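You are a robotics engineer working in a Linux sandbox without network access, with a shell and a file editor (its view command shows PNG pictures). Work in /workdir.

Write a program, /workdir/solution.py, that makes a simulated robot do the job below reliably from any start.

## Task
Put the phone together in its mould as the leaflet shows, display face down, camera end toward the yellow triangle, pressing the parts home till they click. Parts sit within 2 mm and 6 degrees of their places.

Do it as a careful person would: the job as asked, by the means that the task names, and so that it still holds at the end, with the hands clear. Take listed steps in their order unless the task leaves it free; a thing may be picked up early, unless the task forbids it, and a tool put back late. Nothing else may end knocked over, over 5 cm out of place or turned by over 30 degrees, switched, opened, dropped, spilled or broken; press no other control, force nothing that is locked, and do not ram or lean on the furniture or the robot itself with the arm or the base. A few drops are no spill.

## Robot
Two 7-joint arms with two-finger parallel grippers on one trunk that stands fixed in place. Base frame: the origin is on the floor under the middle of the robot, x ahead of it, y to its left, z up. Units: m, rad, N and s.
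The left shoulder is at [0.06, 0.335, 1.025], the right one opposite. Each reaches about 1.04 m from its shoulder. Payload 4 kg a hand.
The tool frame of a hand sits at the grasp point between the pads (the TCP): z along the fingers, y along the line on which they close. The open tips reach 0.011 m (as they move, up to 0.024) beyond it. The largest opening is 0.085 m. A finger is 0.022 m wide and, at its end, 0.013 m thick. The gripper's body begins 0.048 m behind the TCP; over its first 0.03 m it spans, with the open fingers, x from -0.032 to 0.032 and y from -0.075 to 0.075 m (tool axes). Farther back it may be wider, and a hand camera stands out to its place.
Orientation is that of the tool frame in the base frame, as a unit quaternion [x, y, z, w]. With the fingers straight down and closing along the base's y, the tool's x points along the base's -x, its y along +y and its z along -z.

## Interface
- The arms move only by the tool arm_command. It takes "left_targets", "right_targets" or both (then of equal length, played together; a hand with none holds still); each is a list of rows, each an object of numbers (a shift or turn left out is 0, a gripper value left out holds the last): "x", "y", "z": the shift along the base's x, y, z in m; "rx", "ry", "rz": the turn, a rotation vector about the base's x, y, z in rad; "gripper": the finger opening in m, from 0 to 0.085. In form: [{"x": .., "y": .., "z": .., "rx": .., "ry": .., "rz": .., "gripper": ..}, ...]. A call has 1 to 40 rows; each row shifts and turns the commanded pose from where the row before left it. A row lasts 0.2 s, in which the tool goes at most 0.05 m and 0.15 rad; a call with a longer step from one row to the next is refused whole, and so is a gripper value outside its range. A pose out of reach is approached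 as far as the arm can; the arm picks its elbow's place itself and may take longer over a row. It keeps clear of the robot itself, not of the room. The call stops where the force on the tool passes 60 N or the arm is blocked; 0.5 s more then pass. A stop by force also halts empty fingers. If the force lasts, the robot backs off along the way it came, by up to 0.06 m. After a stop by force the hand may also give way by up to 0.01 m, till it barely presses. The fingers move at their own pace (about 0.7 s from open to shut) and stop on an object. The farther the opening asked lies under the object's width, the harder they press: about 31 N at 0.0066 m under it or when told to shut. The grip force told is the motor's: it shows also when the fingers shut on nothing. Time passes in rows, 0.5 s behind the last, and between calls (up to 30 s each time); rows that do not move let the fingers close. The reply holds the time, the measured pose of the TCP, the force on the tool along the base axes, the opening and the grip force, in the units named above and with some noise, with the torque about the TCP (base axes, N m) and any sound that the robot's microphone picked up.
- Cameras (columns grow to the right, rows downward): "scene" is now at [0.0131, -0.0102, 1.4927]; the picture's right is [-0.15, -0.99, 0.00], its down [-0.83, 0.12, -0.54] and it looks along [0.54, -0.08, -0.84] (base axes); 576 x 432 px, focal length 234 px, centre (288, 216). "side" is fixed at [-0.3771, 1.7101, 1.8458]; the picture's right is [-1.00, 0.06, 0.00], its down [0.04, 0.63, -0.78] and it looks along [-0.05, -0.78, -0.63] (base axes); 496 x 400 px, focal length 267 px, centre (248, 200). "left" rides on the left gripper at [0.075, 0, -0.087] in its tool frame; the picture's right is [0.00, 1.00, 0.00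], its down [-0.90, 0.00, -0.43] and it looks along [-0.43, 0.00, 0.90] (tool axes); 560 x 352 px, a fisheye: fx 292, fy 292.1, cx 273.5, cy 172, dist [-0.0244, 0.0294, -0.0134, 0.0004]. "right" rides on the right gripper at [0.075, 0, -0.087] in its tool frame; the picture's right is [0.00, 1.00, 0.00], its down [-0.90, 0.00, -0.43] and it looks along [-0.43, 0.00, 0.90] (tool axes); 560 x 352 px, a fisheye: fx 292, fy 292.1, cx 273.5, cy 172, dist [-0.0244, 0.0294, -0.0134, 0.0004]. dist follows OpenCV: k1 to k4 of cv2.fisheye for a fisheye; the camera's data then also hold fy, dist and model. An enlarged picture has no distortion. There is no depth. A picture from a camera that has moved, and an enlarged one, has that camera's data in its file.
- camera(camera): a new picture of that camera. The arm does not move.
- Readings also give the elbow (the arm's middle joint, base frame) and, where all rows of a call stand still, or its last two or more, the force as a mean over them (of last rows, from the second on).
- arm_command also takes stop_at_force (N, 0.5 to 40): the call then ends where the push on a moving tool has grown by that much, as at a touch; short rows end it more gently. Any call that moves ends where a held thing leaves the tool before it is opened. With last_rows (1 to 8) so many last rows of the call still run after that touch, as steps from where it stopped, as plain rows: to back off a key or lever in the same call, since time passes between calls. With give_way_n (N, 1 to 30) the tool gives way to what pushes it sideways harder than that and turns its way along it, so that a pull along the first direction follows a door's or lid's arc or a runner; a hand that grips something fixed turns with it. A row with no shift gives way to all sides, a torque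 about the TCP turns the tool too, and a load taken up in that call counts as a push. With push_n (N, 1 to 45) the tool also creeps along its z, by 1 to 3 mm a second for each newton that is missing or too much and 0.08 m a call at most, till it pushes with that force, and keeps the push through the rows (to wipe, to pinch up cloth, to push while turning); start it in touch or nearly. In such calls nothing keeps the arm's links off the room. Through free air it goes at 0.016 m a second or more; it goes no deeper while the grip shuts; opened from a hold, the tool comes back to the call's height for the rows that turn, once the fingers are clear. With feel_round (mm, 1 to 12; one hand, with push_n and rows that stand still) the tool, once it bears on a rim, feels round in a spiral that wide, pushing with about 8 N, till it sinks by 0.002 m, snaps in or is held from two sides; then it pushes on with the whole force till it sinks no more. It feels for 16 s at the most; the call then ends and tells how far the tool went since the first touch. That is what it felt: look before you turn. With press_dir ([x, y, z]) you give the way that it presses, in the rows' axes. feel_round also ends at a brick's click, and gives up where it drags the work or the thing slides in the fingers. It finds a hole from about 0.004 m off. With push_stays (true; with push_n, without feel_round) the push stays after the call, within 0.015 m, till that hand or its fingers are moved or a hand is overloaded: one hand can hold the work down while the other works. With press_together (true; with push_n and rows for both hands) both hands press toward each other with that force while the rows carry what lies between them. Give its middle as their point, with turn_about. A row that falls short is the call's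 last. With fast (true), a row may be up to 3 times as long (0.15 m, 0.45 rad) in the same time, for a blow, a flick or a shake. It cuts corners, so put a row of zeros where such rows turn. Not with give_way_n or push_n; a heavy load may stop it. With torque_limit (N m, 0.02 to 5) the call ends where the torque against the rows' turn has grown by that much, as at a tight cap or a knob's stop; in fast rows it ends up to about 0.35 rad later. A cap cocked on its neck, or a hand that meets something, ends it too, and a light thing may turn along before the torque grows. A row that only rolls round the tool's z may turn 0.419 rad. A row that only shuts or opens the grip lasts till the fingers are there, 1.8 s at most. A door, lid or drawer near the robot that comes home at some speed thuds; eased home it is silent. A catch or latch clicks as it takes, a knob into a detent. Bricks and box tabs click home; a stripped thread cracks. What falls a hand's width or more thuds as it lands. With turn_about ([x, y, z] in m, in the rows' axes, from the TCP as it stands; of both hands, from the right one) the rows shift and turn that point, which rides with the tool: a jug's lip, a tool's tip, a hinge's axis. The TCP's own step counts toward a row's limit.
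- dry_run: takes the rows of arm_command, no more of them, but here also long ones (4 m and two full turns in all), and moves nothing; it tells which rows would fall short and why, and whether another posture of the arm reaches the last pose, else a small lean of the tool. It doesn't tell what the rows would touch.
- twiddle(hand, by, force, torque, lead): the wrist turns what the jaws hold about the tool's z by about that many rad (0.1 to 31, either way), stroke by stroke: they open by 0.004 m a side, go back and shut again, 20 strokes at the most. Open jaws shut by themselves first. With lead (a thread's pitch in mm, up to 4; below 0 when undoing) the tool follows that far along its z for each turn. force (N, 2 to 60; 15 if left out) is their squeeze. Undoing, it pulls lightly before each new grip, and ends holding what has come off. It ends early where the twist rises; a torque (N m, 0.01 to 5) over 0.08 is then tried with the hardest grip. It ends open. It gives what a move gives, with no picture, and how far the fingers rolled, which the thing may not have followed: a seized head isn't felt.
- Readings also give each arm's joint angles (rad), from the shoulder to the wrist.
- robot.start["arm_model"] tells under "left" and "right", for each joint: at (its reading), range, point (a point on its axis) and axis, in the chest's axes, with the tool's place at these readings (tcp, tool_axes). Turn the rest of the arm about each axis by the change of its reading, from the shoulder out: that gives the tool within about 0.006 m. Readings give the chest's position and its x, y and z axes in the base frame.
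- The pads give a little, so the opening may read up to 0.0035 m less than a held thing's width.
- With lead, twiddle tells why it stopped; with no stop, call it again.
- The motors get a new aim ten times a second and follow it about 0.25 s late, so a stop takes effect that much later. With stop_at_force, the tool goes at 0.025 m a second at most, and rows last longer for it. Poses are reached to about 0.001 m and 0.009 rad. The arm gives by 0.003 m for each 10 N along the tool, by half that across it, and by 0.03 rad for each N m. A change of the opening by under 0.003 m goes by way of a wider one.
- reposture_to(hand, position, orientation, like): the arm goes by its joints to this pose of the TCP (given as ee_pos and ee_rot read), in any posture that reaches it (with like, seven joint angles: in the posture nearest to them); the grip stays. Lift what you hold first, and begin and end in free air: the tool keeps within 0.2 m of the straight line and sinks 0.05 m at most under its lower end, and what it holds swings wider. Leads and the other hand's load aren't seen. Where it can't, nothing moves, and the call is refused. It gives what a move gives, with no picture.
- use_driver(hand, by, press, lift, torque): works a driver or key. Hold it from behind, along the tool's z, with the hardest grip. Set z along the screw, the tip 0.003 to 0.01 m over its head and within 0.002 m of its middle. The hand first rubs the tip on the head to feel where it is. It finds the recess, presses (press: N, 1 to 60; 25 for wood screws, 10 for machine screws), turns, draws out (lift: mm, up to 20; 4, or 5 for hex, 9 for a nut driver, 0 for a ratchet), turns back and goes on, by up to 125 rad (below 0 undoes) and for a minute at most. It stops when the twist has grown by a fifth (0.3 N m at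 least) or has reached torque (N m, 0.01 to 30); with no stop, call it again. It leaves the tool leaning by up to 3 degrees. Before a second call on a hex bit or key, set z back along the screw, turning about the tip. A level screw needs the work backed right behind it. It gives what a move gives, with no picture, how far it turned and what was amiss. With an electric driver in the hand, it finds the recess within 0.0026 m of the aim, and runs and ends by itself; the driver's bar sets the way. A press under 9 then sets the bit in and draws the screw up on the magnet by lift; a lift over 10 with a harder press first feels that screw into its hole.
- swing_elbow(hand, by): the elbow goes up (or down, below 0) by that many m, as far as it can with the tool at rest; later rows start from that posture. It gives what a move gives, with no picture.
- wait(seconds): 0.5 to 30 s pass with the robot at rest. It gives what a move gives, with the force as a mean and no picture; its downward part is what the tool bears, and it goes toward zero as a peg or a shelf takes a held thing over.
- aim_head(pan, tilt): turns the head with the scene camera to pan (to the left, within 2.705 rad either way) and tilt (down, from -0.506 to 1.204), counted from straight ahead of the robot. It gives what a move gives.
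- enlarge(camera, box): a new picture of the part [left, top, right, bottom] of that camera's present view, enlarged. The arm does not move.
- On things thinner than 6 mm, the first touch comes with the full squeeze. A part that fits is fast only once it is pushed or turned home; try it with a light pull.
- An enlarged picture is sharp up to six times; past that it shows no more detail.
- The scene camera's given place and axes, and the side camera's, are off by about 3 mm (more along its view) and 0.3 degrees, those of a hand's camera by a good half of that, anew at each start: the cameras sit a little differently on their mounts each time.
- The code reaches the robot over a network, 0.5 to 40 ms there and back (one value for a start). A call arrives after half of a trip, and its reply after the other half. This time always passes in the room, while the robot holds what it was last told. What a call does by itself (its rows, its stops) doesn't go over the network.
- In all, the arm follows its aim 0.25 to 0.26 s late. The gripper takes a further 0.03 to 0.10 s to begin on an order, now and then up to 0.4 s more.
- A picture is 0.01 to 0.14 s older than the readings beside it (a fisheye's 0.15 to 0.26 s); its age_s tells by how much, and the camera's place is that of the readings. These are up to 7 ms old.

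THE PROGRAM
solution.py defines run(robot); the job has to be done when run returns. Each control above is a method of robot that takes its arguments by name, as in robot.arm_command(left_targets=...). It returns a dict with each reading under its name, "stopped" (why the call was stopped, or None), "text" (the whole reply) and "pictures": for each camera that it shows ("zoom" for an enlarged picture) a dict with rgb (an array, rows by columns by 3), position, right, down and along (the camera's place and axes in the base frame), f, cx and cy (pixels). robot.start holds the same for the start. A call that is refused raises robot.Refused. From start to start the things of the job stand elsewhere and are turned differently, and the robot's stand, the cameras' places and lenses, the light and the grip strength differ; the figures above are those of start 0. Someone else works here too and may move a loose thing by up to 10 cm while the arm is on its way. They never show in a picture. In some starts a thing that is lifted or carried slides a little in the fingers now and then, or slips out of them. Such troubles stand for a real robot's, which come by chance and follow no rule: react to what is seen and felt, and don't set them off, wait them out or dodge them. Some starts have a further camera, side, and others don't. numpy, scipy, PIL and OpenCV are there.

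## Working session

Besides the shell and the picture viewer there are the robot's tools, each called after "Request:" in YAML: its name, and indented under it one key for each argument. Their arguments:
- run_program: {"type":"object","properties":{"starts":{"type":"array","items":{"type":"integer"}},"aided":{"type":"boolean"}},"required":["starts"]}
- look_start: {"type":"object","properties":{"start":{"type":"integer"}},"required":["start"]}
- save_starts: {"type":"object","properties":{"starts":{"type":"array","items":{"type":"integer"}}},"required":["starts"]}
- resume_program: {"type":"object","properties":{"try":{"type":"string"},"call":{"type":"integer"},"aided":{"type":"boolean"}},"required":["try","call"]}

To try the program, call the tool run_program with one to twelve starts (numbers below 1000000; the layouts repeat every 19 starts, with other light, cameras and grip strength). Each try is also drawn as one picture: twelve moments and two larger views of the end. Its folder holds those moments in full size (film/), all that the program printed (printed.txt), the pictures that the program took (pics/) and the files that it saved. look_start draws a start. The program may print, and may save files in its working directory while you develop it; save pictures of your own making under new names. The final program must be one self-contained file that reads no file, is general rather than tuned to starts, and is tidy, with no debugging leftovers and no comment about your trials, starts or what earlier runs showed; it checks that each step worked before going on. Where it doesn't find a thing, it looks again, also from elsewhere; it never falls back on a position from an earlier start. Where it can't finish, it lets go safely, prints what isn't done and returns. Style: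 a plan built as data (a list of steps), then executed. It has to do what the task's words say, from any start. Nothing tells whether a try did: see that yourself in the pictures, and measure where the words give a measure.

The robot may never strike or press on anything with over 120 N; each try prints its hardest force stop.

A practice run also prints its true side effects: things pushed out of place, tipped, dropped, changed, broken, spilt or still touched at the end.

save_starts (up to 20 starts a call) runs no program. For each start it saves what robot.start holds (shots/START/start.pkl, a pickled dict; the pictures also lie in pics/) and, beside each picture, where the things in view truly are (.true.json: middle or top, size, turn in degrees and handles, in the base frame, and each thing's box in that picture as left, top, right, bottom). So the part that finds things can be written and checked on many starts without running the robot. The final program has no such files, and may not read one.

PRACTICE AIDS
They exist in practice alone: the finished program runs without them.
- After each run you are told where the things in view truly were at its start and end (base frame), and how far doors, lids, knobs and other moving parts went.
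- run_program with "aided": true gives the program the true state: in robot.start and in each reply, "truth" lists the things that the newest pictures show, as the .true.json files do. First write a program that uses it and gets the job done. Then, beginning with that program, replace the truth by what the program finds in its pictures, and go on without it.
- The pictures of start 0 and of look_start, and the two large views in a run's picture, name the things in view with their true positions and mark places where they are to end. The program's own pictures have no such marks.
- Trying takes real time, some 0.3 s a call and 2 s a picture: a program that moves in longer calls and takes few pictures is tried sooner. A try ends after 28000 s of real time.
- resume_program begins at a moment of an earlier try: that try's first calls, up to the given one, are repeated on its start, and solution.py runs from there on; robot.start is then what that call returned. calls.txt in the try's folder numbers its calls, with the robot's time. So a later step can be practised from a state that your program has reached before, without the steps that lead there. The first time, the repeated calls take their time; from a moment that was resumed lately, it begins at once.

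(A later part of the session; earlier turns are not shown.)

```bash
cd /workdir; cat src/a_models.py; cat src/c_arm.py
```

```text
"""Assemble the phone in its mould, following the leaflet.

Lengths are millimetres and poses are 4 x 4 matrices; metres appear only in the calls to the robot.
A part's own frame has its origin in the middle of its underside and y toward the phone's camera end.
The mould's frame has its origin on the middle of the red bed and y toward the yellow triangle.
"""
import itertools
from collections import namedtuple

import cv2
import numpy as np
from scipy.optimize import least_squares
from scipy.sparse.csgraph import shortest_path
from scipy.spatial.transform import Rotation

# ------------------------------------------------------------------ poses


def pose(x=0.0, y=0.0, z=0.0, yaw=0.0):
    c, s = np.cos(yaw), np.sin(yaw)
    return np.array([[c, -s, 0, x], [s, c, 0, y], [0, 0, 1, z], [0, 0, 0, 1.0]])


def rigid(shift=(0, 0, 0), turn=(0, 0, 0)):
    result = pose(*shift)
    result[:3, :3] = cv2.Rodrigues(np.array(turn, float))[0]
    return result


def inverse(frame):
    return np.linalg.inv(frame)


def carry(frame, points):
    return np.asarray(points, float) @ frame[:3, :3].T + frame[:3, 3]


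def at_height(points, z):
    return np.column_stack([points, np.full(len(points), z)])


def yaw_of(frame):
    return np.arctan2(frame[1, 0], frame[0, 0])


def turn_of(frame):
    return Rotation.from_matrix(frame[:3, :3]).as_rotvec()


def tilt_of(frame):
    return np.arccos(np.clip(frame[2, 2], -1, 1))


def wrap(angle, period=2 * np.pi):
    return (angle + period / 2) % period - period / 2


def levelled(frame):
    return pose(*frame[:3, 3], yaw_of(frame))


# ------------------------------------------------------------------ what the things look like

METAL, STEEL, FLOOR, RIM = (170, 170, 165), (140, 142, 142), (98, 100, 104), (70, 72, 76)
BLACK, CHARCOAL, GLASS, WHITE = (36, 36, 37), (78, 82, 88), (34, 38, 62), (205, 210, 215)
ORANGE, COPPER, GOLD, YELLOW = (205, 132, 38), (175, 112, 58), (170, 138, 52), (225, 190, 38)
RED, BED, BLUE, NAVY = (170, 52, 48), (165, 62, 58), (40, 78, 150), (36, 72, 125)
GREEN, TEAL, SHADE, PRINT = (42, 102, 70), (48, 106, 106), (16, 32, 40), (140, 145, 165)
MAT, WOOD = (92, 132, 162), (185, 146, 100)
MIRROR = (165, 165, 160)     # bare metal, which may look lighter or darker than what lies beside it

Prism = namedtuple("Prism", "outline low high colour sharp")


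def outline(x0, x1, y0, y1, radius=0.0):
    corners = [(x1 - radius, y1 - radius), (x0 + radius, y1 - radius),
               (x0 + radius, y0 + radius), (x1 - radius, y0 + radius)]
    arc = np.linspace(0, np.pi / 2, 7 if radius else 1)
    return np.array([(x + radius * np.cos(a + k * np.pi / 2), y + radius * np.sin(a + k * np.pi / 2))
                     for k, (x, y) in enumerate(corners) for a in arc])


def box(x0, x1, y0, y1, low, high, colour, radius=0.0, sharp=True):
    """A block with rounded corners; sharp is false for a blur of print that has no edge to measure."""
    return [Prism(outline(x0, x1, y0, y1, radius), low, high, colour, sharp)]


def slab(width, length, high, colour, radius=0.0):
    return box(-width / 2, width / 2, -length / 2, length / 2, 0, high, colour, radius)


def disc(x, y, radius, low, high, colour):
    arc = np.linspace(0, 2 * np.pi, 24, endpoint=False)
    return [Prism(np.column_stack([x + radius * np.cos(arc), y + radius * np.sin(arc)]), low, high, colour, True)]


def fence(x, y, width, length, wall, low, high, colour, radius):
    outer, inner = (outline(x - width / 2 + d, x + width / 2 - d, y - length / 2 + d, y + length / 2 - d, radius - d)
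                    for d in (0, wall))
    return [Prism(np.array([outer[k - 1], outer[k], inner[k], inner[k - 1]]), low, high, colour, True)
            for k in range(len(outer))]


def camera_module(side, high, colour, barrel, lens):
    return (slab(side, side, high, colour) + disc(0, 0, barrel, high, high + 0.9, BLACK)
            + disc(0, 0, lens, high + 0.9, high + 1, GLASS))


def moved(shape, frame):
    """A shape as it stands at a level pose."""
    return [p._replace(outline=carry(frame, at_height(p.outline, 0))[:, :2],
                       low=p.low + frame[2, 3], high=p.high + frame[2, 3]) for p in shape]


def ribs(*lines):
    return [p for line in lines for p in box(*line, 1, 2.4, BLACK)]


def screws(radius, low, high, *places):
    return [p for x, y in places for p in disc(x, y, radius, low, high, METAL)]


def guides():
    return [p for sx, sy in itertools.product((-1, 1), repeat=2) for x, y in (((31, 37.5), (48.5, 64.5)),
                                                                             ((14.5, 37.5), (65, 71.5)))
            for p in box(*sorted(np.multiply(x, sx)), *sorted(np.multiply(y, sy)), -10, 5, STEEL, sharp=False)]


SHAPES = {
    "mould": box(-49.5, 49.5, -85, 93, -18, -10, METAL, sharp=False) + guides()
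    + box(-20, 20, -62, 62, -10, -0.9, STEEL, sharp=False) + box(-19.9, 19.9, -62, 62, -0.9, 0, BED)
    + [Prism(np.array([(-12, 74.1), (12, 74.1), (0, 91.1)]), -10, 5, YELLOW, True)],
    "display": slab(60, 128, 1.8, BLACK, 8) + box(-29.5, 29.5, -63.5, 63.5, 1.8, 2, METAL, 7.5)
    + box(-19, -9, -14, 48.3, 2, 2.05, BLACK) + box(-18, -10, 16, 28.5, 2.05, 2.1, WHITE)
    + box(-19, -9, -22, -14, 2, 2.1, ORANGE) + box(-22, 12.4, 48.3, 61.3, 2, 2.1, ORANGE)
    + box(-5.7, 10.3, 50, 55.5, 2.1, 2.15, TEAL),
    "middle frame": slab(60, 128, 0.99, RIM, 8) + box(-27.5, 27.5, -61.5, 61.5, 0.99, 1, FLOOR, 5.5)
    + box(-17, 17, -30, 15, 1, 1.05, COPPER) + fence(0, 0, 57.4, 125.4, 1.2, 1, 3, BLACK, 6.7)
    + ribs((-27.5, 27.5, 49.5, 50.5), (-27.5, 27.5, 23, 24), (-27.5, 27.5, -38.8, -37.8),
           (-9, -8, 50.5, 61.5), (8, 9, 50.5, 61.5), (20, 21, 50.5, 61.5),
           (-23.5, -22.5, -37.8, 23), (22.5, 23.5, -37.8, 23), (17.1, 27.5, -50.2, -49.2),
           (-22.7, -21.7, -61.5, -38.8), (-2.7, -1.7, -61.5, -38.8), (16.1, 17.1, -61.5, -38.8))
    + screws(1.1, 1, 1.3, (-24, 54), (-18, 56), (-25, -46), (21.5, -55)),
    "earpiece": slab(15, 10, 4, METAL) + box(-5.5, 5.5, -2.5, 2.5, 4, 4.15, RED, 2),
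    "selfie camera": camera_module(10, 3.5, ORANGE, 3.8, 2),
    "main board": slab(54, 24.6, 0.8, GREEN) + box(4.1, 26.1, -4.4, 11.3, 0.8, 2.3, METAL)
    + fence(-18.8, 2.2, 15.2, 15.2, 0.7, 0.8, 1.9, METAL, 1) + fence(-4.9, 2.2, 12.2, 12.2, 0.7, 0.8, 1.9, METAL, 1)
    + box(4.4, 15.4, -10.9, -6.9, 0.8, 1.7, BLACK),
    "board cover": slab(23, 16.4, 2.4, BLACK, 1.3) + box(-10.6, 0, -7.3, 7.3, 2.4, 2.6, METAL)
    + screws(1.1, 2.4, 2.8, (8.5, -5.2), (8.5, 5.2)),
    "wide camera": camera_module(9.8, 3, BLUE, 3.75, 1.9),
    "main camera": camera_module(12.8, 3.5, METAL, 4.9, 2.6),
    "vibration motor": disc(0, 0, 4.6, 0, 3.9, GOLD) + disc(0, 0, 3, 3.9, 4.2, BLACK),
    "charging board": slab(16.8, 21.5, 0.8, NAVY) + box(-2.9, 8.1, 5.3, 9.3, 0.8, 1.8, BLACK)
    + box(-4.4, 4.4, -10.9, -3.8, 0.8, 3.6, METAL, 0.8),
    "loudspeaker": slab(18, 21.4, 4.5, BLACK) + box(-7, 7, -0.9, 9, 4.5, 4.7, METAL)
    + box(-6, 6, -10.75, -7.5, 4.5, 4.6, CHARCOAL),
    "port cover": box(-8.2, -5.2, -6.5, 6.5, 0, 3.2, MIRROR) + box(5.2, 8.2, -6.5, 6.5, 0, 3.2, MIRROR)
    + box(-8.2, 8.2, -6.5, 6.5, 3.2, 4.1, MIRROR, 1) + screws(1.2, 4.1, 4.3, (-6, 0), (6, 0)),
    "battery": box(-22, 22, -30, 24.5, 0, 4.4, WHITE) + box(-22, 22, 24.5, 30, 0, 4.5, ORANGE)
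    + box(-16, 16, 13, 18, 4.4, 4.45, PRINT, sharp=False) + box(-10.5, 10.5, -24, -15.5, 4.4, 4.45, STEEL, sharp=False),
    "link cable": box(-5.2, 5.2, -37.4, -33.4, 0, 2.9, METAL) + box(-5.2, 5.2, 33.4, 37.4, 0, 2.9, METAL)
    + box(-5.5, 5.5, -37.5, 22.3, 2.9, 3.4, BLACK) + box(-5.5, 5.5, 22.3, 37.6, 2.9, 3.4, ORANGE),
    "back": slab(60, 128, 6.9, TEAL, 8) + box(-25.6, 1.3, 32, 45.8, 6.9, 6.95, SHADE),
    "lens cover": slab(31, 18, 2.4, BLACK, 4.5) + disc(-6.4, 0, 6, 2.4, 2.7, METAL) + disc(-6.4, 0, 5, 2.7, 2.8, GLASS)
    + disc(7.4, 0, 4, 2.4, 2.7, METAL) + disc(7.4, 0, 3, 2.7, 2.8, GLASS),
}


def bounds(shape, margin=0.0):
    """The eight corners of the box round a shape."""
    points = np.vstack([p.outline for p in shape])
    (x0, y0), (x1, y1) = points.min(0) - margin, points.max(0) + margin
    return np.array(list(itertools.product((x0, x1), (y0, y1), (min(p.low for p in shape), height_of(shape)))))


def radius_of(shape):
    return np.hypot(*bounds(shape)[:, :2].T).max()


def height_of(shape):
    return max(p.high for p in shape)



def highest(shape, footprint):
    """The top of what a shape has under a convex footprint."""
    footprint = cv2.convexHull(np.float32(footprint[:, :2]))
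    return max((p.high for p in shape if cv2.intersectConvexConvex(np.float32(p.outline), footprint)[0] > 0.05),
               default=-np.inf)


def stand_of(shape):
    """The block that a part waits on, a little too wide."""
    half = bounds(shape)[-1, :2]
    x, y = half * np.where(half < half.max(), 0.55, 0.7) + 0.7
    underside = min(p.low for p in shape if cv2.pointPolygonTest(np.float32(p.outline), (0, 0), False) > 0)
    return box(-x, x, -y, y, -8, underside, MAT)


def mat_of(homes):
    """The mat that carries the stands of these parts, given by name with their poses."""
    frame = homes[max(homes, key=lambda name: radius_of(SHAPES[name]))]
    corners = np.vstack([carry(inverse(frame) @ home, bounds(SHAPES[name])) for name, home in homes.items()])
    x, y = (corners[:, 0].min() + corners[:, 0].max()) / 2, corners[:, 1].min() - 8
    return moved(box(x - 86, x + 86, y, y + 300, -13, -8, MAT), frame)


def flanks_of(shape):
    """Points along the edges that the pads can take hold of. They climb over a board's low fittings."""
    return np.vstack([at_height(np.linspace(start, end, int(np.hypot(*(end - start))) + 2), z)
                      for p in shape if p.low == 0 or p.high > 2.35
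                      for start, end in zip(p.outline, np.roll(p.outline, 1, 0)) for z in (p.low, p.high)])

# ------------------------------------------------------------------ the hands

DOWNWARD = np.array([[0, -1, 0, 0], [-1, 0, 0, 0], [0, 0, -1, 0], [0, 0, 0, 1.0]])
MOUNT = pose(75, 0, -87.3) @ rigid(turn=(0, -0.4447, 0)) @ pose(yaw=np.pi / 2)
POSTURE = np.array([0.3, 0.56, -0.8, 1.48, 0.4, 1.3, 2.5])
PAD_WIDTH, PAD_DEPTH = 22, 8
LEANS = sorted(np.arange(-50, 51) / 100, key=abs)


class Trouble(Exception):
    """A step did not work and may be tried again."""


def tip_reach(opening):
    """How far the fingertips stand beyond the tool's origin."""
    return np.sqrt(56.2 ** 2 - (opening / 2 - 6) ** 2) - 31.8


def upright(frame, opening):
    """The tool's pose for which the fingertips, closing along a frame's x, stand on its origin."""
    return frame @ pose(z=tip_reach(opening)) @ DOWNWARD


def raised(frame, height):
    return pose(z=height) @ frame


def camera_pose(picture):
    frame = pose(*np.multiply(picture["position"], 1000))
    frame[:3, :3] = Rotation.from_matrix(np.column_stack([picture[k] for k in ("right", "down", "along")])).as_matrix()
    return frame


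def as_row(shift=(0, 0, 0), turn=(0, 0, 0), opening=None):
    row = dict(zip(("x", "y", "z", "rx", "ry", "rz"), map(float, (*np.divide(shift, 1000), *turn))))
    return row if opening is None else {**row, "gripper": float(np.clip(opening, 0, 85)) / 1000}


class Hand:
    """One arm with its gripper and camera."""

    def __init__(self, robot, name):
        self.robot, self.name, self.side = robot, name, 1 if name == "left" else -1
        self.readings, self.lens = robot.start, robot.start["pictures"][name]
        self.mount, self.clicks, self.pops = MOUNT, 0, 0
        model = robot.start["arm_model"][name]
        shoulder, elbow, wrist, tcp = np.array(model["point"][1::2] + [model["tcp"]]) * 1000
        self.shoulder = shoulder + np.multiply(robot.start["chest position"], 1000)
        self.span = np.linalg.norm(elbow - shoulder) + np.linalg.norm(wrist - elbow) - 6
        self.wrist = (0, 0, -np.linalg.norm(tcp - wrist))

    def reading(self, key):
        return np.array(self.readings[f"{self.name}_{key}"], float)

    @property
    def tool(self):
        frame = pose(*self.reading("ee_pos") * 1000)
        frame[:3, :3] = Rotation.from_quat(self.reading("ee_rot")).as_matrix()
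        return frame

    @property
    def opening(self):
        return float(self.reading("grip_width")) * 1000

    @property
    def push(self):
        return self.reading("ft_force")[2]

    @property
    def rubs(self):
        return np.hypot(*self.reading("ft_force")[:2]) > 3.5

    @property
    def tips(self):
        return carry(self.tool, (0, 0, tip_reach(self.opening)))

    def heading(self, tool):
        """A tool's turn about the vertical, counted within the range of this wrist."""
        middle = self.side * np.radians(95)
        return middle + wrap(np.arctan2(-tool[0, 1], tool[1, 1]) - middle)

    def reaches(self, tool):
        return np.linalg.norm(carry(tool, self.wrist) - self.shoulder) < self.span

    def reachable(self, tool, pivot):
        """Lean a pose about a point till the arm reaches it."""
        axis = np.cross((0, 0, 1), pivot - self.shoulder)
        for lean in LEANS:
            leaning = rigid(pivot, lean * axis / np.linalg.norm(axis)) @ pose(*-pivot) @ tool
            if self.reaches(leaning):
                return leaning
        raise Trouble("the arm does not reach there")

    def note(self, readings):
        """Keep a reply and count the catches heard taking or letting go."""
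        self.readings = readings
        heard = " ".join(line for line in readings["text"].splitlines() if line.startswith("heard"))
        self.clicks += heard.count("snap") + heard.count("click")
        self.pops += heard.count("pop")

    def send(self, rows, **options):
        """Play rows. Gives whether they ran to their end."""
        try:
            self.note(self.robot.arm_command(**{self.name + "_targets": rows}, **options))
        except self.robot.Refused as refusal:
            raise Trouble(f"a move was refused: {refusal}") from refusal
        stopped = self.readings["stopped"]
        if stopped and "left the tool" in stopped:
            raise Trouble("it slipped out of the fingers")
        return not stopped

    def rest(self):
        self.note(self.robot.wait(seconds=0.5))

    def grip(self, opening):
        self.send([as_row(opening=opening)])

    def rows_to(self, target, stride, opening=None):
        tool = self.tool
        shift, swing = target[:3, 3] - tool[:3, 3], self.heading(target) - self.heading(tool)
        lean = turn_of(target @ inverse(pose(yaw=swing) @ tool))
        count = int(min(40, np.ceil(max(np.linalg.norm(shift) / stride, (abs(swing) + np.linalg.norm(lean)) / 0.14, 1))))
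        return [as_row(shift / count, carry(pose(yaw=swing * (k + 0.5) / count - swing), lean / count) + (0, 0, swing / count),
                       opening) for k in range(count)]

    def move(self, target, opening=None, stride=45):
        if abs(self.heading(target) - self.heading(self.tool)) > 4:
            self.move(self.tool @ pose(yaw=np.sign(self.heading(self.tool) - self.heading(target)) * 2))
        if not self.send(self.rows_to(target, stride, opening)):
            raise Trouble("the arm was stopped on its way")

    def feel(self, target, stride, force=4):
        """Move slowly till the target or a touch. Gives whether it got there."""
        return self.send(self.rows_to(target, stride), stop_at_force=force)

    def travel(self, target, level, opening=None, stride=45):
        """Rise till the tips are at `level`, cross over and come down on the target."""
        if self.tips[2] < level - 3:
            self.move(raised(self.tool, level - self.tips[2]), stride=10)
        short = max(level - carry(target, (0, 0, tip_reach(0)))[2], 0)
        self.move(raised(target, short), opening, stride)
        if np.linalg.norm(self.tool[:3, 3] - raised(target, short)[:3, 3]) > 12:
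            raise Trouble("the arm does not reach there")
        if short > 3:
            self.feel(target, 4)

    def aim(self, point, heading, lean, distance, level):
        """Go where the camera looks at a point, leaning that far from the vertical."""
        camera = pose(*point, heading) @ DOWNWARD @ rigid(turn=(0, -lean, 0)) @ pose(z=-distance, yaw=np.pi / 2)
        self.travel(self.reachable(camera @ inverse(MOUNT), point), level, 85)

    def miss(self, target):
        """The shift and the turn that would bring the fingertips to a target."""
        point = (0, 0, tip_reach(self.opening))
        return carry(target, point) - carry(self.tool, point), turn_of(target @ inverse(self.tool))

    def settle(self, target, within, twist):
        """The arm ignores tiny steps, so hop and come down anew till it lands on the target.

        Gives how far above the target something held it up, or 0.
        """
        clicks = self.clicks
        for attempt in range(30):
            shift, turn = self.miss(target)
            ease, gain, blocked = 1 + attempt / 20, max(1 / (attempt + 1.3), 0.25), self.push > 2.5
            lined_up = np.abs(shift[:2]).max() < within * ease and abs(turn[2]) < twist * ease
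            if self.clicks > clicks or self.rubs or lined_up and (blocked or abs(shift[2]) < 0.35 * ease):
                break
            rock = 0.012 * self.tool[:3, 0]
            self.send([as_row((*gain * shift[:2], 1.6 + (0.4 if blocked else gain * shift[2])), gain * turn + rock),
                       as_row((0, 0, -1.6), -rock), as_row()])
        return max(-shift[2], 0) * blocked

    def bear(self, force, depth, step):
        """Push straight down, holding the line, till that force or that depth. A click spares the rest of the force."""
        line, clicks = self.tool, self.clicks
        while self.push < (force if self.clicks == clicks else 3.5) and self.miss(line)[0][2] < depth:
            shift, turn = self.miss(line)
            self.send([as_row((*0.6 * shift[:2], -step), 0.3 * turn), as_row(), as_row()])

    def drag(self, shift):
        """Go sideways without a hop, by that shift at least."""
        start, length = self.tips, np.linalg.norm(shift)
        for _ in range(int(length) + 3):
            left = length - (self.tips - start) @ shift / length
            if left > 0.15:
                self.send([as_row(shift / length * np.clip(left, 0.7, 1.5)), as_row(), as_row()])

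    def look(self, points):
        """An enlarged picture that takes in these points."""
        self.rest()
        tool = self.tool
        seen = carry(inverse(tool @ self.mount), points)
        off = np.hypot(seen[:, 0], seen[:, 1])[:, None] + 1e-9
        pixels = self.lens["f"] * np.arctan2(off, seen[:, 2:]) * seen[:, :2] / off + (self.lens["cx"], self.lens["cy"])
        size = np.array(self.lens["rgb"].shape[1::-1])
        half = int(np.clip(np.ptp(pixels, axis=0).max() / 2 + 4, 47, size.min() / 2 - 1))
        middle = np.clip((pixels.min(0) + pixels.max(0)) / 2, half, size - half).astype(int)
        reply = self.robot.enlarge(camera=self.name, box=[int(v) for v in (*(middle - half), *(middle + half))])
        view = View(reply["pictures"]["zoom"], tool @ self.mount, tool)
        for sign, (half_width, near, far, back) in itertools.product((-1, 1), ((11, 0, 8, 0), (12, 0, 18, 8), (20, 14, 60, 16))):
            view.hide(list(itertools.product((-half_width, half_width), sign * (self.opening / 2 + np.array([near, far])),
                                             tip_reach(self.opening) - np.array([back, back + 42]))), tool)
        return view

    def park(self):
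        self.travel(upright(pose(410, 410 * self.side, 980, -np.pi / 2), 0), min(self.tips[2] + 80, 980))

    def unwind(self):
        """Take the posture from which the wrist can turn toward the middle."""
        if self.reading("joint angles")[6] < 0:
            self.move(raised(self.tool, 80))
            self.readings = self.robot.reposture_to(
                hand=self.name, position=(self.tool[:3, 3] / 1000).tolist(), orientation=[0, 1, 0, 0],
                like=(POSTURE * (self.side, 1, 1, 1, 1, 1, 1)).tolist())
```

```bash
cd /workdir; cat src/b_vision.py; cat src/dev.py
```

```text
# ------------------------------------------------------------------ seeing

Fit = namedtuple("Fit", "pose support")
Edges = namedtuple("Edges", "points tangents contrast")
TONES = np.array([[1 / 3, 1 / 3, 1 / 3], [0.9, 0, -0.9], [-0.6, 1.2, -0.6]], np.float32)


def tones(rgb):
    """Brightness and two hues on a log scale, where a change of light only adds a constant."""
    return np.log(np.asarray(rgb, np.float32) + 25) @ TONES.T


def fill(canvas, pixels, value):
    corners = np.round(np.clip(pixels, -1e5, 1e5) * 16).astype(np.int32)
    cv2.fillConvexPoly(canvas, cv2.convexHull(corners), value, cv2.LINE_8, 4)


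def paint(shape, project, size):
    """Draw a shape seen from above, layer by layer. Gives a picture of face numbers and the faces' tones."""
    faces = np.zeros(size, np.int32)
    levels = sorted({z for p in shape for z in (p.low, p.high)})
    for low, high in zip(levels, levels[1:]):
        layer = [(k, p, project(at_height(p.outline, high))) for k, p in enumerate(shape) if p.low <= low < p.high]
        for k, p, top in layer:
            fill(faces, np.vstack([project(at_height(p.outline, low)), top]), 2 * k + 1)
        for k, p, top in layer:
            if p.high == high:
                fill(faces, top, 2 * k + 2)
    colours = [(0, 0, 0)] + [np.multiply(p.colour, shading) for p in shape for shading in (0.6, 1)]
    return faces, tones(colours)


class View:
    """An enlarged picture with the pose of its camera, and the pixels that the fingers hide."""

    def __init__(self, picture, camera, tool=None):
        self.image = tones(picture["rgb"])
        self.f, self.centre = picture["f"], np.array([picture["cx"], picture["cy"]])
        self.camera, self.tool = camera, tool
        self.hidden = np.zeros(self.image.shape[:2], np.uint8)
        self.cache = {}

    def pixels(self, seen):
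        return self.f * seen[..., :2] / np.maximum(seen[..., 2:], 1) + self.centre

    def project(self, points, frame=np.eye(4)):
        return self.pixels(carry(inverse(self.camera) @ frame, points))

    def scale(self, frame):
        """Pixels to the millimetre at a frame's origin."""
        return self.f / max(carry(inverse(self.camera), frame[:3, 3])[2], 1)

    def hide(self, points, frame):
        fill(self.hidden, self.project(points, frame), 1)

    def read(self, layer, pixels, blend=cv2.INTER_LINEAR, outside=0):
        grid = pixels.reshape(len(pixels), -1, 2).astype(np.float32)
        values = cv2.remap(layer, grid, None, blend, borderMode=cv2.BORDER_CONSTANT, borderValue=(outside,) * 4)
        return values.reshape(pixels.shape[:-1] + layer.shape[2:])

    def shows(self, pixels):
        return self.read(self.hidden, pixels, cv2.INTER_NEAREST, outside=1) == 0

    def steps(self, pixels, normals, contrast, blur):
        """How strong an edge of the expected direction and contrast is at these pixels (last axis: edge)."""
        blur = round(max(float(blur), 1.0), 1)
        if blur not in self.cache:
            soft = cv2.GaussianBlur(self.image, (0, 0), blur) * (blur * 2.5 / 8)
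            self.cache[blur] = [cv2.Sobel(soft, cv2.CV_32F, *order) for order in ((1, 0), (0, 1))]
        du, dv = (self.read(layer, pixels) for layer in self.cache[blur])
        nu, nv = normals[:, :1].astype(np.float32), normals[:, 1:].astype(np.float32)
        across, along = du * nu + dv * nv, dv * nu - du * nv
        signed = np.einsum("...k,...k->...", across, contrast.astype(np.float32))
        strength = np.where(contrast.any(1), signed, 0.6 * np.linalg.norm(across, axis=-1))
        return strength - 0.4 * np.linalg.norm(along, axis=-1)


def edge_pixels(view, edges, seen):
    """Where edges fall in a picture when their shape stands at `seen` in the camera's frame, and their normals."""
    pixels = view.pixels(carry(seen, edges.points))
    run = view.pixels(carry(seen, edges.points + 0.1 * edges.tangents)) - pixels
    run /= np.maximum(np.linalg.norm(run, axis=1, keepdims=True), 1e-9)
    return pixels, run[:, ::-1] * (-1, 1)


def visible_edges(view, shape, frame, around=()):
    """Sample the edges of a shape that the view should show. `around` hides some and backs others."""
    spacing = np.clip(radius_of(shape) / 30, 0.45, 1.6)
    scene = list(shape) + list(around)
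    faces, colours = paint(scene, lambda points: view.project(points, frame), view.hidden.shape)
    samples = []
    for k, prism in enumerate(shape):
        sides = np.roll(prism.outline, -1, 0) - prism.outline
        lengths = np.hypot(*sides.T)
        ends, count = np.cumsum(lengths), max(int(lengths.sum() / spacing), 8) * prism.sharp
        for run in (np.arange(count) + 0.5) * ends[-1] / max(count, 1):
            n = np.searchsorted(ends, run)
            point = prism.outline[n] + sides[n] * (1 + (run - ends[n]) / lengths[n])
            samples += [(*point, z, *sides[n] / lengths[n], 0, k, z == prism.high) for z in (prism.low, prism.high)]
    samples = np.array(samples)
    edges, owner, top = Edges(samples[:, :3], samples[:, 3:6], None), samples[:, 6], samples[:, 7] > 0
    pixels, normals = edge_pixels(view, edges, inverse(view.camera) @ frame)
    inner, outer = (view.read(faces.astype(np.float32), pixels + side * normals, cv2.INTER_NEAREST).astype(int)
                    for side in (-2, 2))
    owned = np.where(top, inner == 2 * owner + 2, (inner == 2 * owner + 1) | (inner == 2 * owner + 2))
    eye = carry(inverse(frame), view.camera[:3, 3]) - edges.points
    facing = np.cross(eye, edges.tangents)[:, 2] > 0
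    step = colours[outer] - colours[inner]
    size = np.linalg.norm(step, axis=1)
    known = np.array([False] + [p.colour != MIRROR for p in scene for _ in range(2)])
    known = known[inner] & known[outer]
    keep = (owned & (top | facing) & ((outer == 0) | (size > 0.25) | (top & ~known)) & (outer != inner)
            & view.shows(pixels - 4 * normals) & view.shows(pixels + 4 * normals))
    contrast = step / np.maximum(size, 1e-6)[:, None] * known[:, None]
    return Edges(edges.points[keep], edges.tangents[keep], contrast[keep])


def shaken(frame, vector, radius):
    """Move a frame in its own axes; turns are given as the travel at that radius."""
    return frame @ rigid(vector[:3], np.divide(vector[3:], radius))


def sweep(views, shape, frame, spans, around=(), grain=0.4):
    """Try all poses within `spans` (three shifts, three turns) of a frame for the one whose edges show best."""
    edges = [visible_edges(view, shape, frame, around) for view in views]
    thinning = 1 + sum(len(e.points) for e in edges) // 240
    seeing = [(view, Edges(*(column[::thinning] for column in e))) for view, e in zip(views, edges) if len(e.points) >= 12]
    radius = radius_of(shape)
    levers = np.append(np.minimum(1.5 * bounds(shape)[-1, 1::-1] / radius, 1), 1)
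    grids = [np.linspace(-span, span, 1 + 2 * int(np.ceil(span / step - 0.01)))
             for span, step in zip(spans, grain * np.append((1, 1, 1), 1.75 / levers))]
    shifts = np.array(list(itertools.product(*grids[:3])))
    best, toll = (-np.inf, frame), 1.2 / grain / max(sum(len(sample.points) for _, sample in seeing), 12)
    for turn in itertools.product(*grids[3:]):
        scores = -toll * (np.linalg.norm(shifts, axis=1) + np.linalg.norm(turn * levers))
        for view, sample in seeing:
            start = inverse(view.camera) @ frame
            seen = shaken(start, (0, 0, 0, *turn), radius)
            pixels = view.pixels(carry(seen, sample.points) + (shifts @ start[:3, :3].T)[:, None])
            steps = view.steps(pixels, edge_pixels(view, sample, seen)[1], sample.contrast, 0.75 * grain * view.scale(frame))
            scores = scores + np.tanh(steps / 0.3).clip(-0.3).mean(1) / len(seeing)
        if scores.max() > best[0]:
            best = (scores.max(), shaken(frame, (*shifts[scores.argmax()], *turn), radius))
    return best[1]


def match_edges(view, edges, seen, reach):
    """For each edge sample, the pixel of the best edge within reach, its normal and how far to trust it."""
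    scale = view.f / seen[2, 3]
    pixels, normals = edge_pixels(view, edges, seen)
    span = max(reach * scale, 2.0)
    ladder = np.linspace(-span, span, 21)
    steps = view.steps(pixels + ladder[:, None, None] * normals, normals, edges.contrast, 0.12 * scale)
    middle = steps[1:-1]
    peaks = np.where((middle >= steps[:-2]) & (middle > steps[2:]), middle, 0)
    rung = (np.tanh(peaks / 0.6) * (1 - 0.5 * (ladder[1:-1, None] / span) ** 2)).argmax(0)
    column = np.arange(len(pixels))
    before, peak, after = (steps[rung + k, column] for k in range(3))
    fraction = np.clip(0.5 * (before - after) / np.minimum(before - 2 * peak + after, -1e-6), -0.5, 0.5)
    offset = ladder[rung + 1] + fraction * (ladder[1] - ladder[0])
    trust = np.clip((peaks[rung, column] - 0.04) / 0.2, 0, 1) * np.where(edges.contrast.any(1), 1, 0.6)
    return pixels + offset[:, None] * normals, normals / scale, trust


def align(views, edges, seen_at, slack, reaches=(1.0, 0.7, 0.5, 0.4)):
    """Find the numbers for which seen_at(numbers), a shape's pose in each camera, lays its edges on the pictures'.

    `slack` is how far each number is expected to lie from zero. Gives them and the share of edges that agree.
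    """
    numbers, slack = np.zeros(len(slack)), np.maximum(slack, 1e-4)
    if sum(len(e.points) for e in edges) < 12:
        return numbers, 0.0
    pairs = [k for k, e in enumerate(edges) if len(e.points)]
    for reach in reaches:
        seen = seen_at(numbers)
        matches = [match_edges(views[k], edges[k], seen[k], reach) for k in pairs]
        trust = np.concatenate([match[2] for match in matches])

        def misses(values):
            frames = seen_at(values)
            return np.concatenate([((views[k].pixels(carry(frames[k], edges[k].points)) - found) * normals).sum(1)
                                   for k, (found, normals, _) in zip(pairs, matches)])

        now = misses(numbers)
        slopes = np.column_stack([(misses(numbers + nudge) - now) / 1e-3 for nudge in 1e-3 * np.eye(len(numbers))])
        change = np.zeros(len(numbers))
        for _ in range(5):
            weights = trust / (1 + ((now + slopes @ change) / (0.35 * reach)) ** 2) / 0.35 ** 2
            change = np.linalg.solve(slopes.T * weights @ slopes + np.diag(slack ** -2.0),
                                     -slopes.T @ (weights * now) - numbers / slack ** 2)
        numbers = numbers + change
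    agree = (np.abs(misses(numbers)) < 0.3) & (trust > 0.15)
    return numbers, agree.mean()


def refine(views, shape, frame, slack, around=()):
    """Fit a shape's pose to one view or more, starting within a millimetre of it."""
    radius = radius_of(shape)
    edges = [visible_edges(view, shape, frame, around) for view in views]
    to_cameras = [inverse(view.camera) for view in views]
    numbers, support = align(views, edges, lambda v: [c @ shaken(frame, v, radius) for c in to_cameras], slack)
    return Fit(shaken(frame, numbers, radius), support)


def candidates(view, shape, centre, span, yaws, ground=MAT, count=1):
    """Search a level square round `centre` for a shape on a plain ground. Gives (score, pose), best first."""
    radius, top = radius_of(shape), height_of(shape)
    pitch = max(np.sqrt(radius) / 4.5, 1 / view.scale(pose(*centre)))
    rim = int(round(np.clip(radius / 3, 3, 6) / pitch))
    half = int(np.ceil((radius + top) / pitch)) + rim + 1
    ticks = np.arange(-int(span / pitch) - half, int(span / pitch) + half + 1) * pitch
    plane = np.stack(np.broadcast_arrays(ticks[None] + centre[0], ticks[:, None] + centre[1], centre[2] + top), -1)
    pixels = view.project(plane)
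    soft = cv2.GaussianBlur(view.image, (0, 0), 0.5 * pitch * view.scale(pose(*centre)))
    emphasis = np.array([0.7, 1, 1], np.float32)
    shown = view.shows(pixels)
    image = np.where(shown[..., None], view.read(soft, pixels), tones(ground)) * emphasis
    power = (image ** 2).sum(-1)
    sight = np.add(centre, (0, 0, top)) - view.camera[:3, 3]
    best = np.full((len(ticks) - 2 * half,) * 2, -np.inf)
    best_yaw = np.zeros(best.shape)
    for yaw in yaws:
        def project(points):
            turned = carry(pose(yaw=yaw), points)
            return (turned[:, :2] + (top - turned[:, 2:]) * sight[:2] / sight[2]) * (2 / pitch) + 2 * half + 0.5

        faces, colours = paint(shape, project, (4 * half + 2,) * 2)
        colours[0] = tones(ground)
        template = cv2.GaussianBlur(cv2.resize(colours[faces], None, fx=0.5, fy=0.5, interpolation=cv2.INTER_AREA),
                                    (0, 0), 0.6) * emphasis
        mask = cv2.dilate((faces[::2, ::2] > 0).astype(np.float32), cv2.getStructuringElement(cv2.MORPH_ELLIPSE, (2 * rim + 1,) * 2))
        mask /= mask.sum()
        template -= np.tensordot(mask, template, 2)
        variance = (mask * (template ** 2).sum(-1)).sum()
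        means = [cv2.matchTemplate(np.ascontiguousarray(image[..., k]), mask, cv2.TM_CCORR) for k in range(3)]
        spread = cv2.matchTemplate(power, mask, cv2.TM_CCORR) - sum(mean ** 2 for mean in means)
        score = 2 * cv2.matchTemplate(image, template * mask[..., None], cv2.TM_CCORR) / (variance + spread.clip(0))
        best_yaw[score > best] = yaw
        best = np.maximum(best, score)
    found = []
    for _ in range(count):
        row, column = np.unravel_index(best.argmax(), best.shape)
        found.append((float(best[row, column]), pose(*plane[row + half, column + half, :2], centre[2], best_yaw[row, column])))
        cv2.circle(best, (int(column), int(row)), int(radius / pitch), -np.inf, -1)
    return found


def yaw_range(shape, middle, span):
    step = min(2.2 / radius_of(shape), np.radians(12))
    return middle + np.linspace(-span, span, 1 + 2 * int(np.ceil(span / step)))




# ================= development hooks =================
import pickle, time, os, traceback
np.set_printoptions(precision=2, suppress=True, linewidth=200)
TAIL = 14
DEV = dict(n=0, calls=0, step='', views=[], work=None, truth=None, curve=[])
def _overlay(v, shape, frame, around=(), size=420):
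    im = np.ascontiguousarray(v.rgb[:, :, ::-1]).copy(); e = visible_edges(v, shape, frame, around)
    im[v.hidden > 0] = im[v.hidden > 0] * 0.8 + (0, 0, 30)
    k = size / im.shape[0]; im = cv2.resize(im, None, fx=k, fy=k, interpolation=cv2.INTER_AREA)
    if len(e.points):
        seen = inverse(v.camera) @ frame; px, n = edge_pixels(v, e, seen); f, nn, tr = match_edges(v, e, seen, 0.4)
        for p, q, n_, t, cc in zip(px, f, nn, tr, e.contrast):
            ok = abs((p - q) @ n_) < 0.3 and t > 0.15; u = (p + 0.5) * k - 0.5
            cv2.circle(im, (int(u[0] * 16), int(u[1] * 16)), 8, ((0, 255, 0) if cc.any() else (255, 255, 0)) if ok else (0, 0, 255), -1, cv2.LINE_AA, 4)
    return np.ascontiguousarray(im[::-1, ::-1][:size, :size])
_vinit = View.__init__
def _v(self, picture, camera, tool=None):
    _vinit(self, picture, camera, tool); self.rgb = picture['rgb']; self.call = DEV['calls']
    DEV['views'].append(dict(call=self.call, step=DEV['step'], f=self.f, cx=picture['cx'], cy=picture['cy'], camera=camera, tool=tool,
                             w=DEV['work'].hand.opening, hand=DEV['work'].hand.name, fits=[]))
    self.meta = DEV['views'][-1]; cv2.imwrite(f'v{self.call:04d}.png', self.rgb[:, :, ::-1])
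View.__init__ = _v
_refine = refine
def refine(views, shape, frame, slack, around=()):
    fit = _refine(views, shape, frame, slack, around)
    name = next((n for n, s in SHAPES.items() if s is shape), 'phone'); who = traceback.extract_stack()[-2].name
    views[-1].meta['fits'].append((who, name, frame, fit.pose, fit.support))
    im = _overlay(views[-1], shape, fit.pose, around); DEV['n'] += 1
    cv2.putText(im, f"{DEV['n']} c{views[-1].call} {who} {name} {fit.support:.2f}", (3, 14), 0, 0.5, (255, 255, 255), 1, cv2.LINE_AA)
    cv2.imwrite(f"ov{DEV['n']:03d}.jpg", im)
    w = DEV['work']; ref = w.moulds.get(w.hand.name, np.eye(4)); d = inverse(ref) @ fit.pose; m = inverse(frame) @ fit.pose
    print(f"    ov{DEV['n']} {who} {name} s={fit.support:.2f} at {d[:3,3]} deg {np.degrees(turn_of(d))} moved {m[:3,3]}")
    return fit
_locate = locate
def locate(*a, **k):
    r = _locate(*a, **k); print(f'      score {r[0]:.2f}'); return r
def _where(h):
    w = DEV['work']; ref = w.moulds.get(w.hand.name, np.eye(4))
    return f"tips {carry(inverse(ref), h.tips)} w={h.opening:.1f} gf={h.reading('finger_force')} F={h.reading('ft_force')}"
def _wrap(cls, name, after):
    f = getattr(cls, name)
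    def g(self, *a, **k):
        c = DEV['calls']; r = f(self, *a, **k); print(f"  [{DEV['calls']}] {name}({DEV['calls']-c}):", after(self, r, *a, **k)); return r
    setattr(cls, name, g)
Hand._settle = Hand.settle
_wrap(Hand, 'settle', lambda s, r, t, *a, **k: f'{r:.1f} miss {s.miss(t)[0]} {np.round(s.miss(t)[1]*1000)} ' + _where(s))
_wrap(Hand, 'bear', lambda s, r, *a, **k: f'clicks {s.clicks} ' + ' '.join(DEV['curve']) + (DEV['curve'].clear() or ' ') + _where(s))
_wrap(Hand, 'grip', lambda s, r, *a, **k: _where(s))
_wrap(Work, 'measure_mould', lambda s, r, *a: f'{r[:3,3]} {np.degrees(yaw_of(r)):.2f} mount {(inverse(MOUNT)@s.hand.mount)[:3,3]} {turn_of(inverse(MOUNT)@s.hand.mount)*1000}')
_wrap(Work, 'examine', lambda s, r, *a, **k: f'LIES {r[:3,3]} deg {np.degrees(turn_of(r))}')
_wrap(Work, 'press', lambda s, r, *a, **k: f'PROUD {r:.2f}')
_wrap(Work, 'centre', lambda s, r, *a, **k: 'CENTRED')
_wrap(Hand, 'drag', lambda s, r, *a, **k: _where(s))
_wrap(Work, 'drop_of', lambda s, r, *a: f'{r:.2f}')
_wrap(Work, 'ways', lambda s, r, *a: 'WAYS ' + ' | '.join(f'{w.worth:.1f} b{w.bite:.1f} {w.grip.along} {np.array(w.grip[1:])} tilt {np.pi-tilt_of(w.tool):.2f}' for w in r[:3]))
_wrap(Work, 'put_back', lambda s, r, *a: 'PUT BACK')
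_route = route
def route(a, b, *k):
    r = _route(a, b, *k); print('    route', a, r.tolist() and r.round(), b); return r
_lay = Work.lay
OFFSETS = {}
def _l(self, step):
    off = OFFSETS.pop(step.part, None)
    return _lay(self, step if off is None else step._replace(seat=tuple(np.add(step.seat, (*off, 0)))))
Work.lay = _l
_likeliest = likeliest
_cands = candidates
def candidates(*a, **k):
    r = _cands(*a, **k); DEV.setdefault('sc', []).extend((round(s, 2), tuple(int(v) for v in carry(inverse(DEV['work'].moulds.get(DEV['work'].hand.name, np.eye(4))), f[:3, 3])[:2])) for s, f in r); return r
def likeliest(*a, **k):
    DEV['sc'] = []; t = time.time(); r = _likeliest(*a, **k); print('    likeliest', sorted(DEV['sc'], reverse=True)[:5], f'{time.time()-t:.0f}s'); return r
_tri = triangulate
def triangulate(*a):
    r = _tri(*a); print(f"      tri z {r[0][2,3]-DEV['work'].mould[2,3]:.1f} gap {r[1]:.1f}"); return r
class Spy:
    def __init__(s, r): s._r = r; s.start = r.start; s.Refused = r.Refused
    def __getattr__(s, n):
        f = getattr(s._r, n)
        def g(**k):
            DEV['calls'] += 1; r = f(**k)
            if r.get('truth'): DEV['truth'] = r['truth']
            extra = [t[:110] for t in r['text'].split('\n') if t and not t.startswith(('time_s', 'left', 'right', 'chest', 'head '))]
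            if extra and n != 'enlarge': print(f"  [{DEV['calls']}] {n}", extra)
            if n == 'arm_command' and traceback.extract_stack()[-3].name in ('bear', 'rub'):
                h = DEV['work'].hand; h.readings = r; DEV['curve'].append(f"{h.tips[2]-DEV['work'].moulds.get(h.name, pose(z=757.85))[2,3]:.1f}/{h.push:.0f}")
            return r
        return g
_init = Work.__init__
def _i(self, robot):
    DEV['work'] = self; _init(self, robot)
Work.__init__ = _i
_install = Work.install
def _dump(w):
    return dict(calls=DEV['calls'], moulds=w.moulds, grains=w.grains, play=w.play, hand=w.hand.name, mounts=[h.mount for h in w.hands], homes=w.homes, mats=[tuple(p) for p in w.mats])
def _inst(self, step):
    k = PLAN.index(step)
    if k < FIRST: self.built.append(step.part); self.play.setdefault(step.part, np.eye(4)); return
    if k > LAST: return
    DEV['step'] = step.part; t = time.time(); c = DEV['calls']
    print(f"== {k} {step.part} (call {DEV['calls']})"); pickle.dump(_dump(self), open(f'state{k}.pkl', 'wb'))
    try: return _install(self, step)
    finally:
        print('  TRUTH', [(t['name'], t['centre'], t['yaw'], t['tilt'], t['foot_top_z']) for t in DEV['truth'] or [] if step.part in t['name']])
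        print(f"== done {step.part} calls {DEV['calls']-c} real {time.time()-t:.0f}s"); pickle.dump(DEV['views'], open('views.pkl', 'wb'))
        pickle.dump(_dump(self), open(f'state{k+1}.pkl', 'wb'))
Work.install = _inst
if RESUME:
    def _prep(self):
        s = pickle.load(open(RESUME + f'/state{FIRST}.pkl', 'rb')); by = {h.name: h for h in self.hands}
        self.moulds, self.grains, self.play, self.hand = s['moulds'], s['grains'], s['play'], by[s['hand']]; DEV['calls'] = s['calls']
        for h, m in zip(self.hands, s['mounts']): h.mount = m
        if 'homes' in s: self.homes, self.mats = s['homes'], [Prism(*p) for p in s['mats']]; return
        over = []
        for n, p, rgb, f, c, cam, tool, hid in s['overviews']:
            v = View(dict(rgb=rgb, f=f, cx=c[0], cy=c[1]), cam, tool); v.hidden = hid; over.append((by[n], p, v))
        self.map_parts(over)
    Work.prepare = _prep
    _hinit = Hand.__init__
    def _hi(self, robot, name):
        if 'left' not in robot.start.get('pictures', {}) or 'right' not in robot.start['pictures']:
            robot.start['pictures'] = pickle.load(open('/workdir/shots/0/start.pkl', 'rb'))['pictures']
        _hinit(self, robot, name)
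    Hand.__init__ = _hi
_run = run
def run(robot):
    import sys, io
    out = sys.stdout; sys.stdout = open('log.txt', 'w', buffering=1)
    try: _run(Spy(robot))
    except Exception: traceback.print_exc(file=sys.stdout)
    finally:
        sys.stdout.close(); sys.stdout = out; pickle.dump(DEV['views'], open('views.pkl', 'wb'))
        L = open('log.txt').read().split('\n')
        print('\n'.join([l[:150] for l in L if l and not l.startswith((' ', '=='))][-TAIL:] + [l for l in L if l.startswith('==')][-1:]))
```

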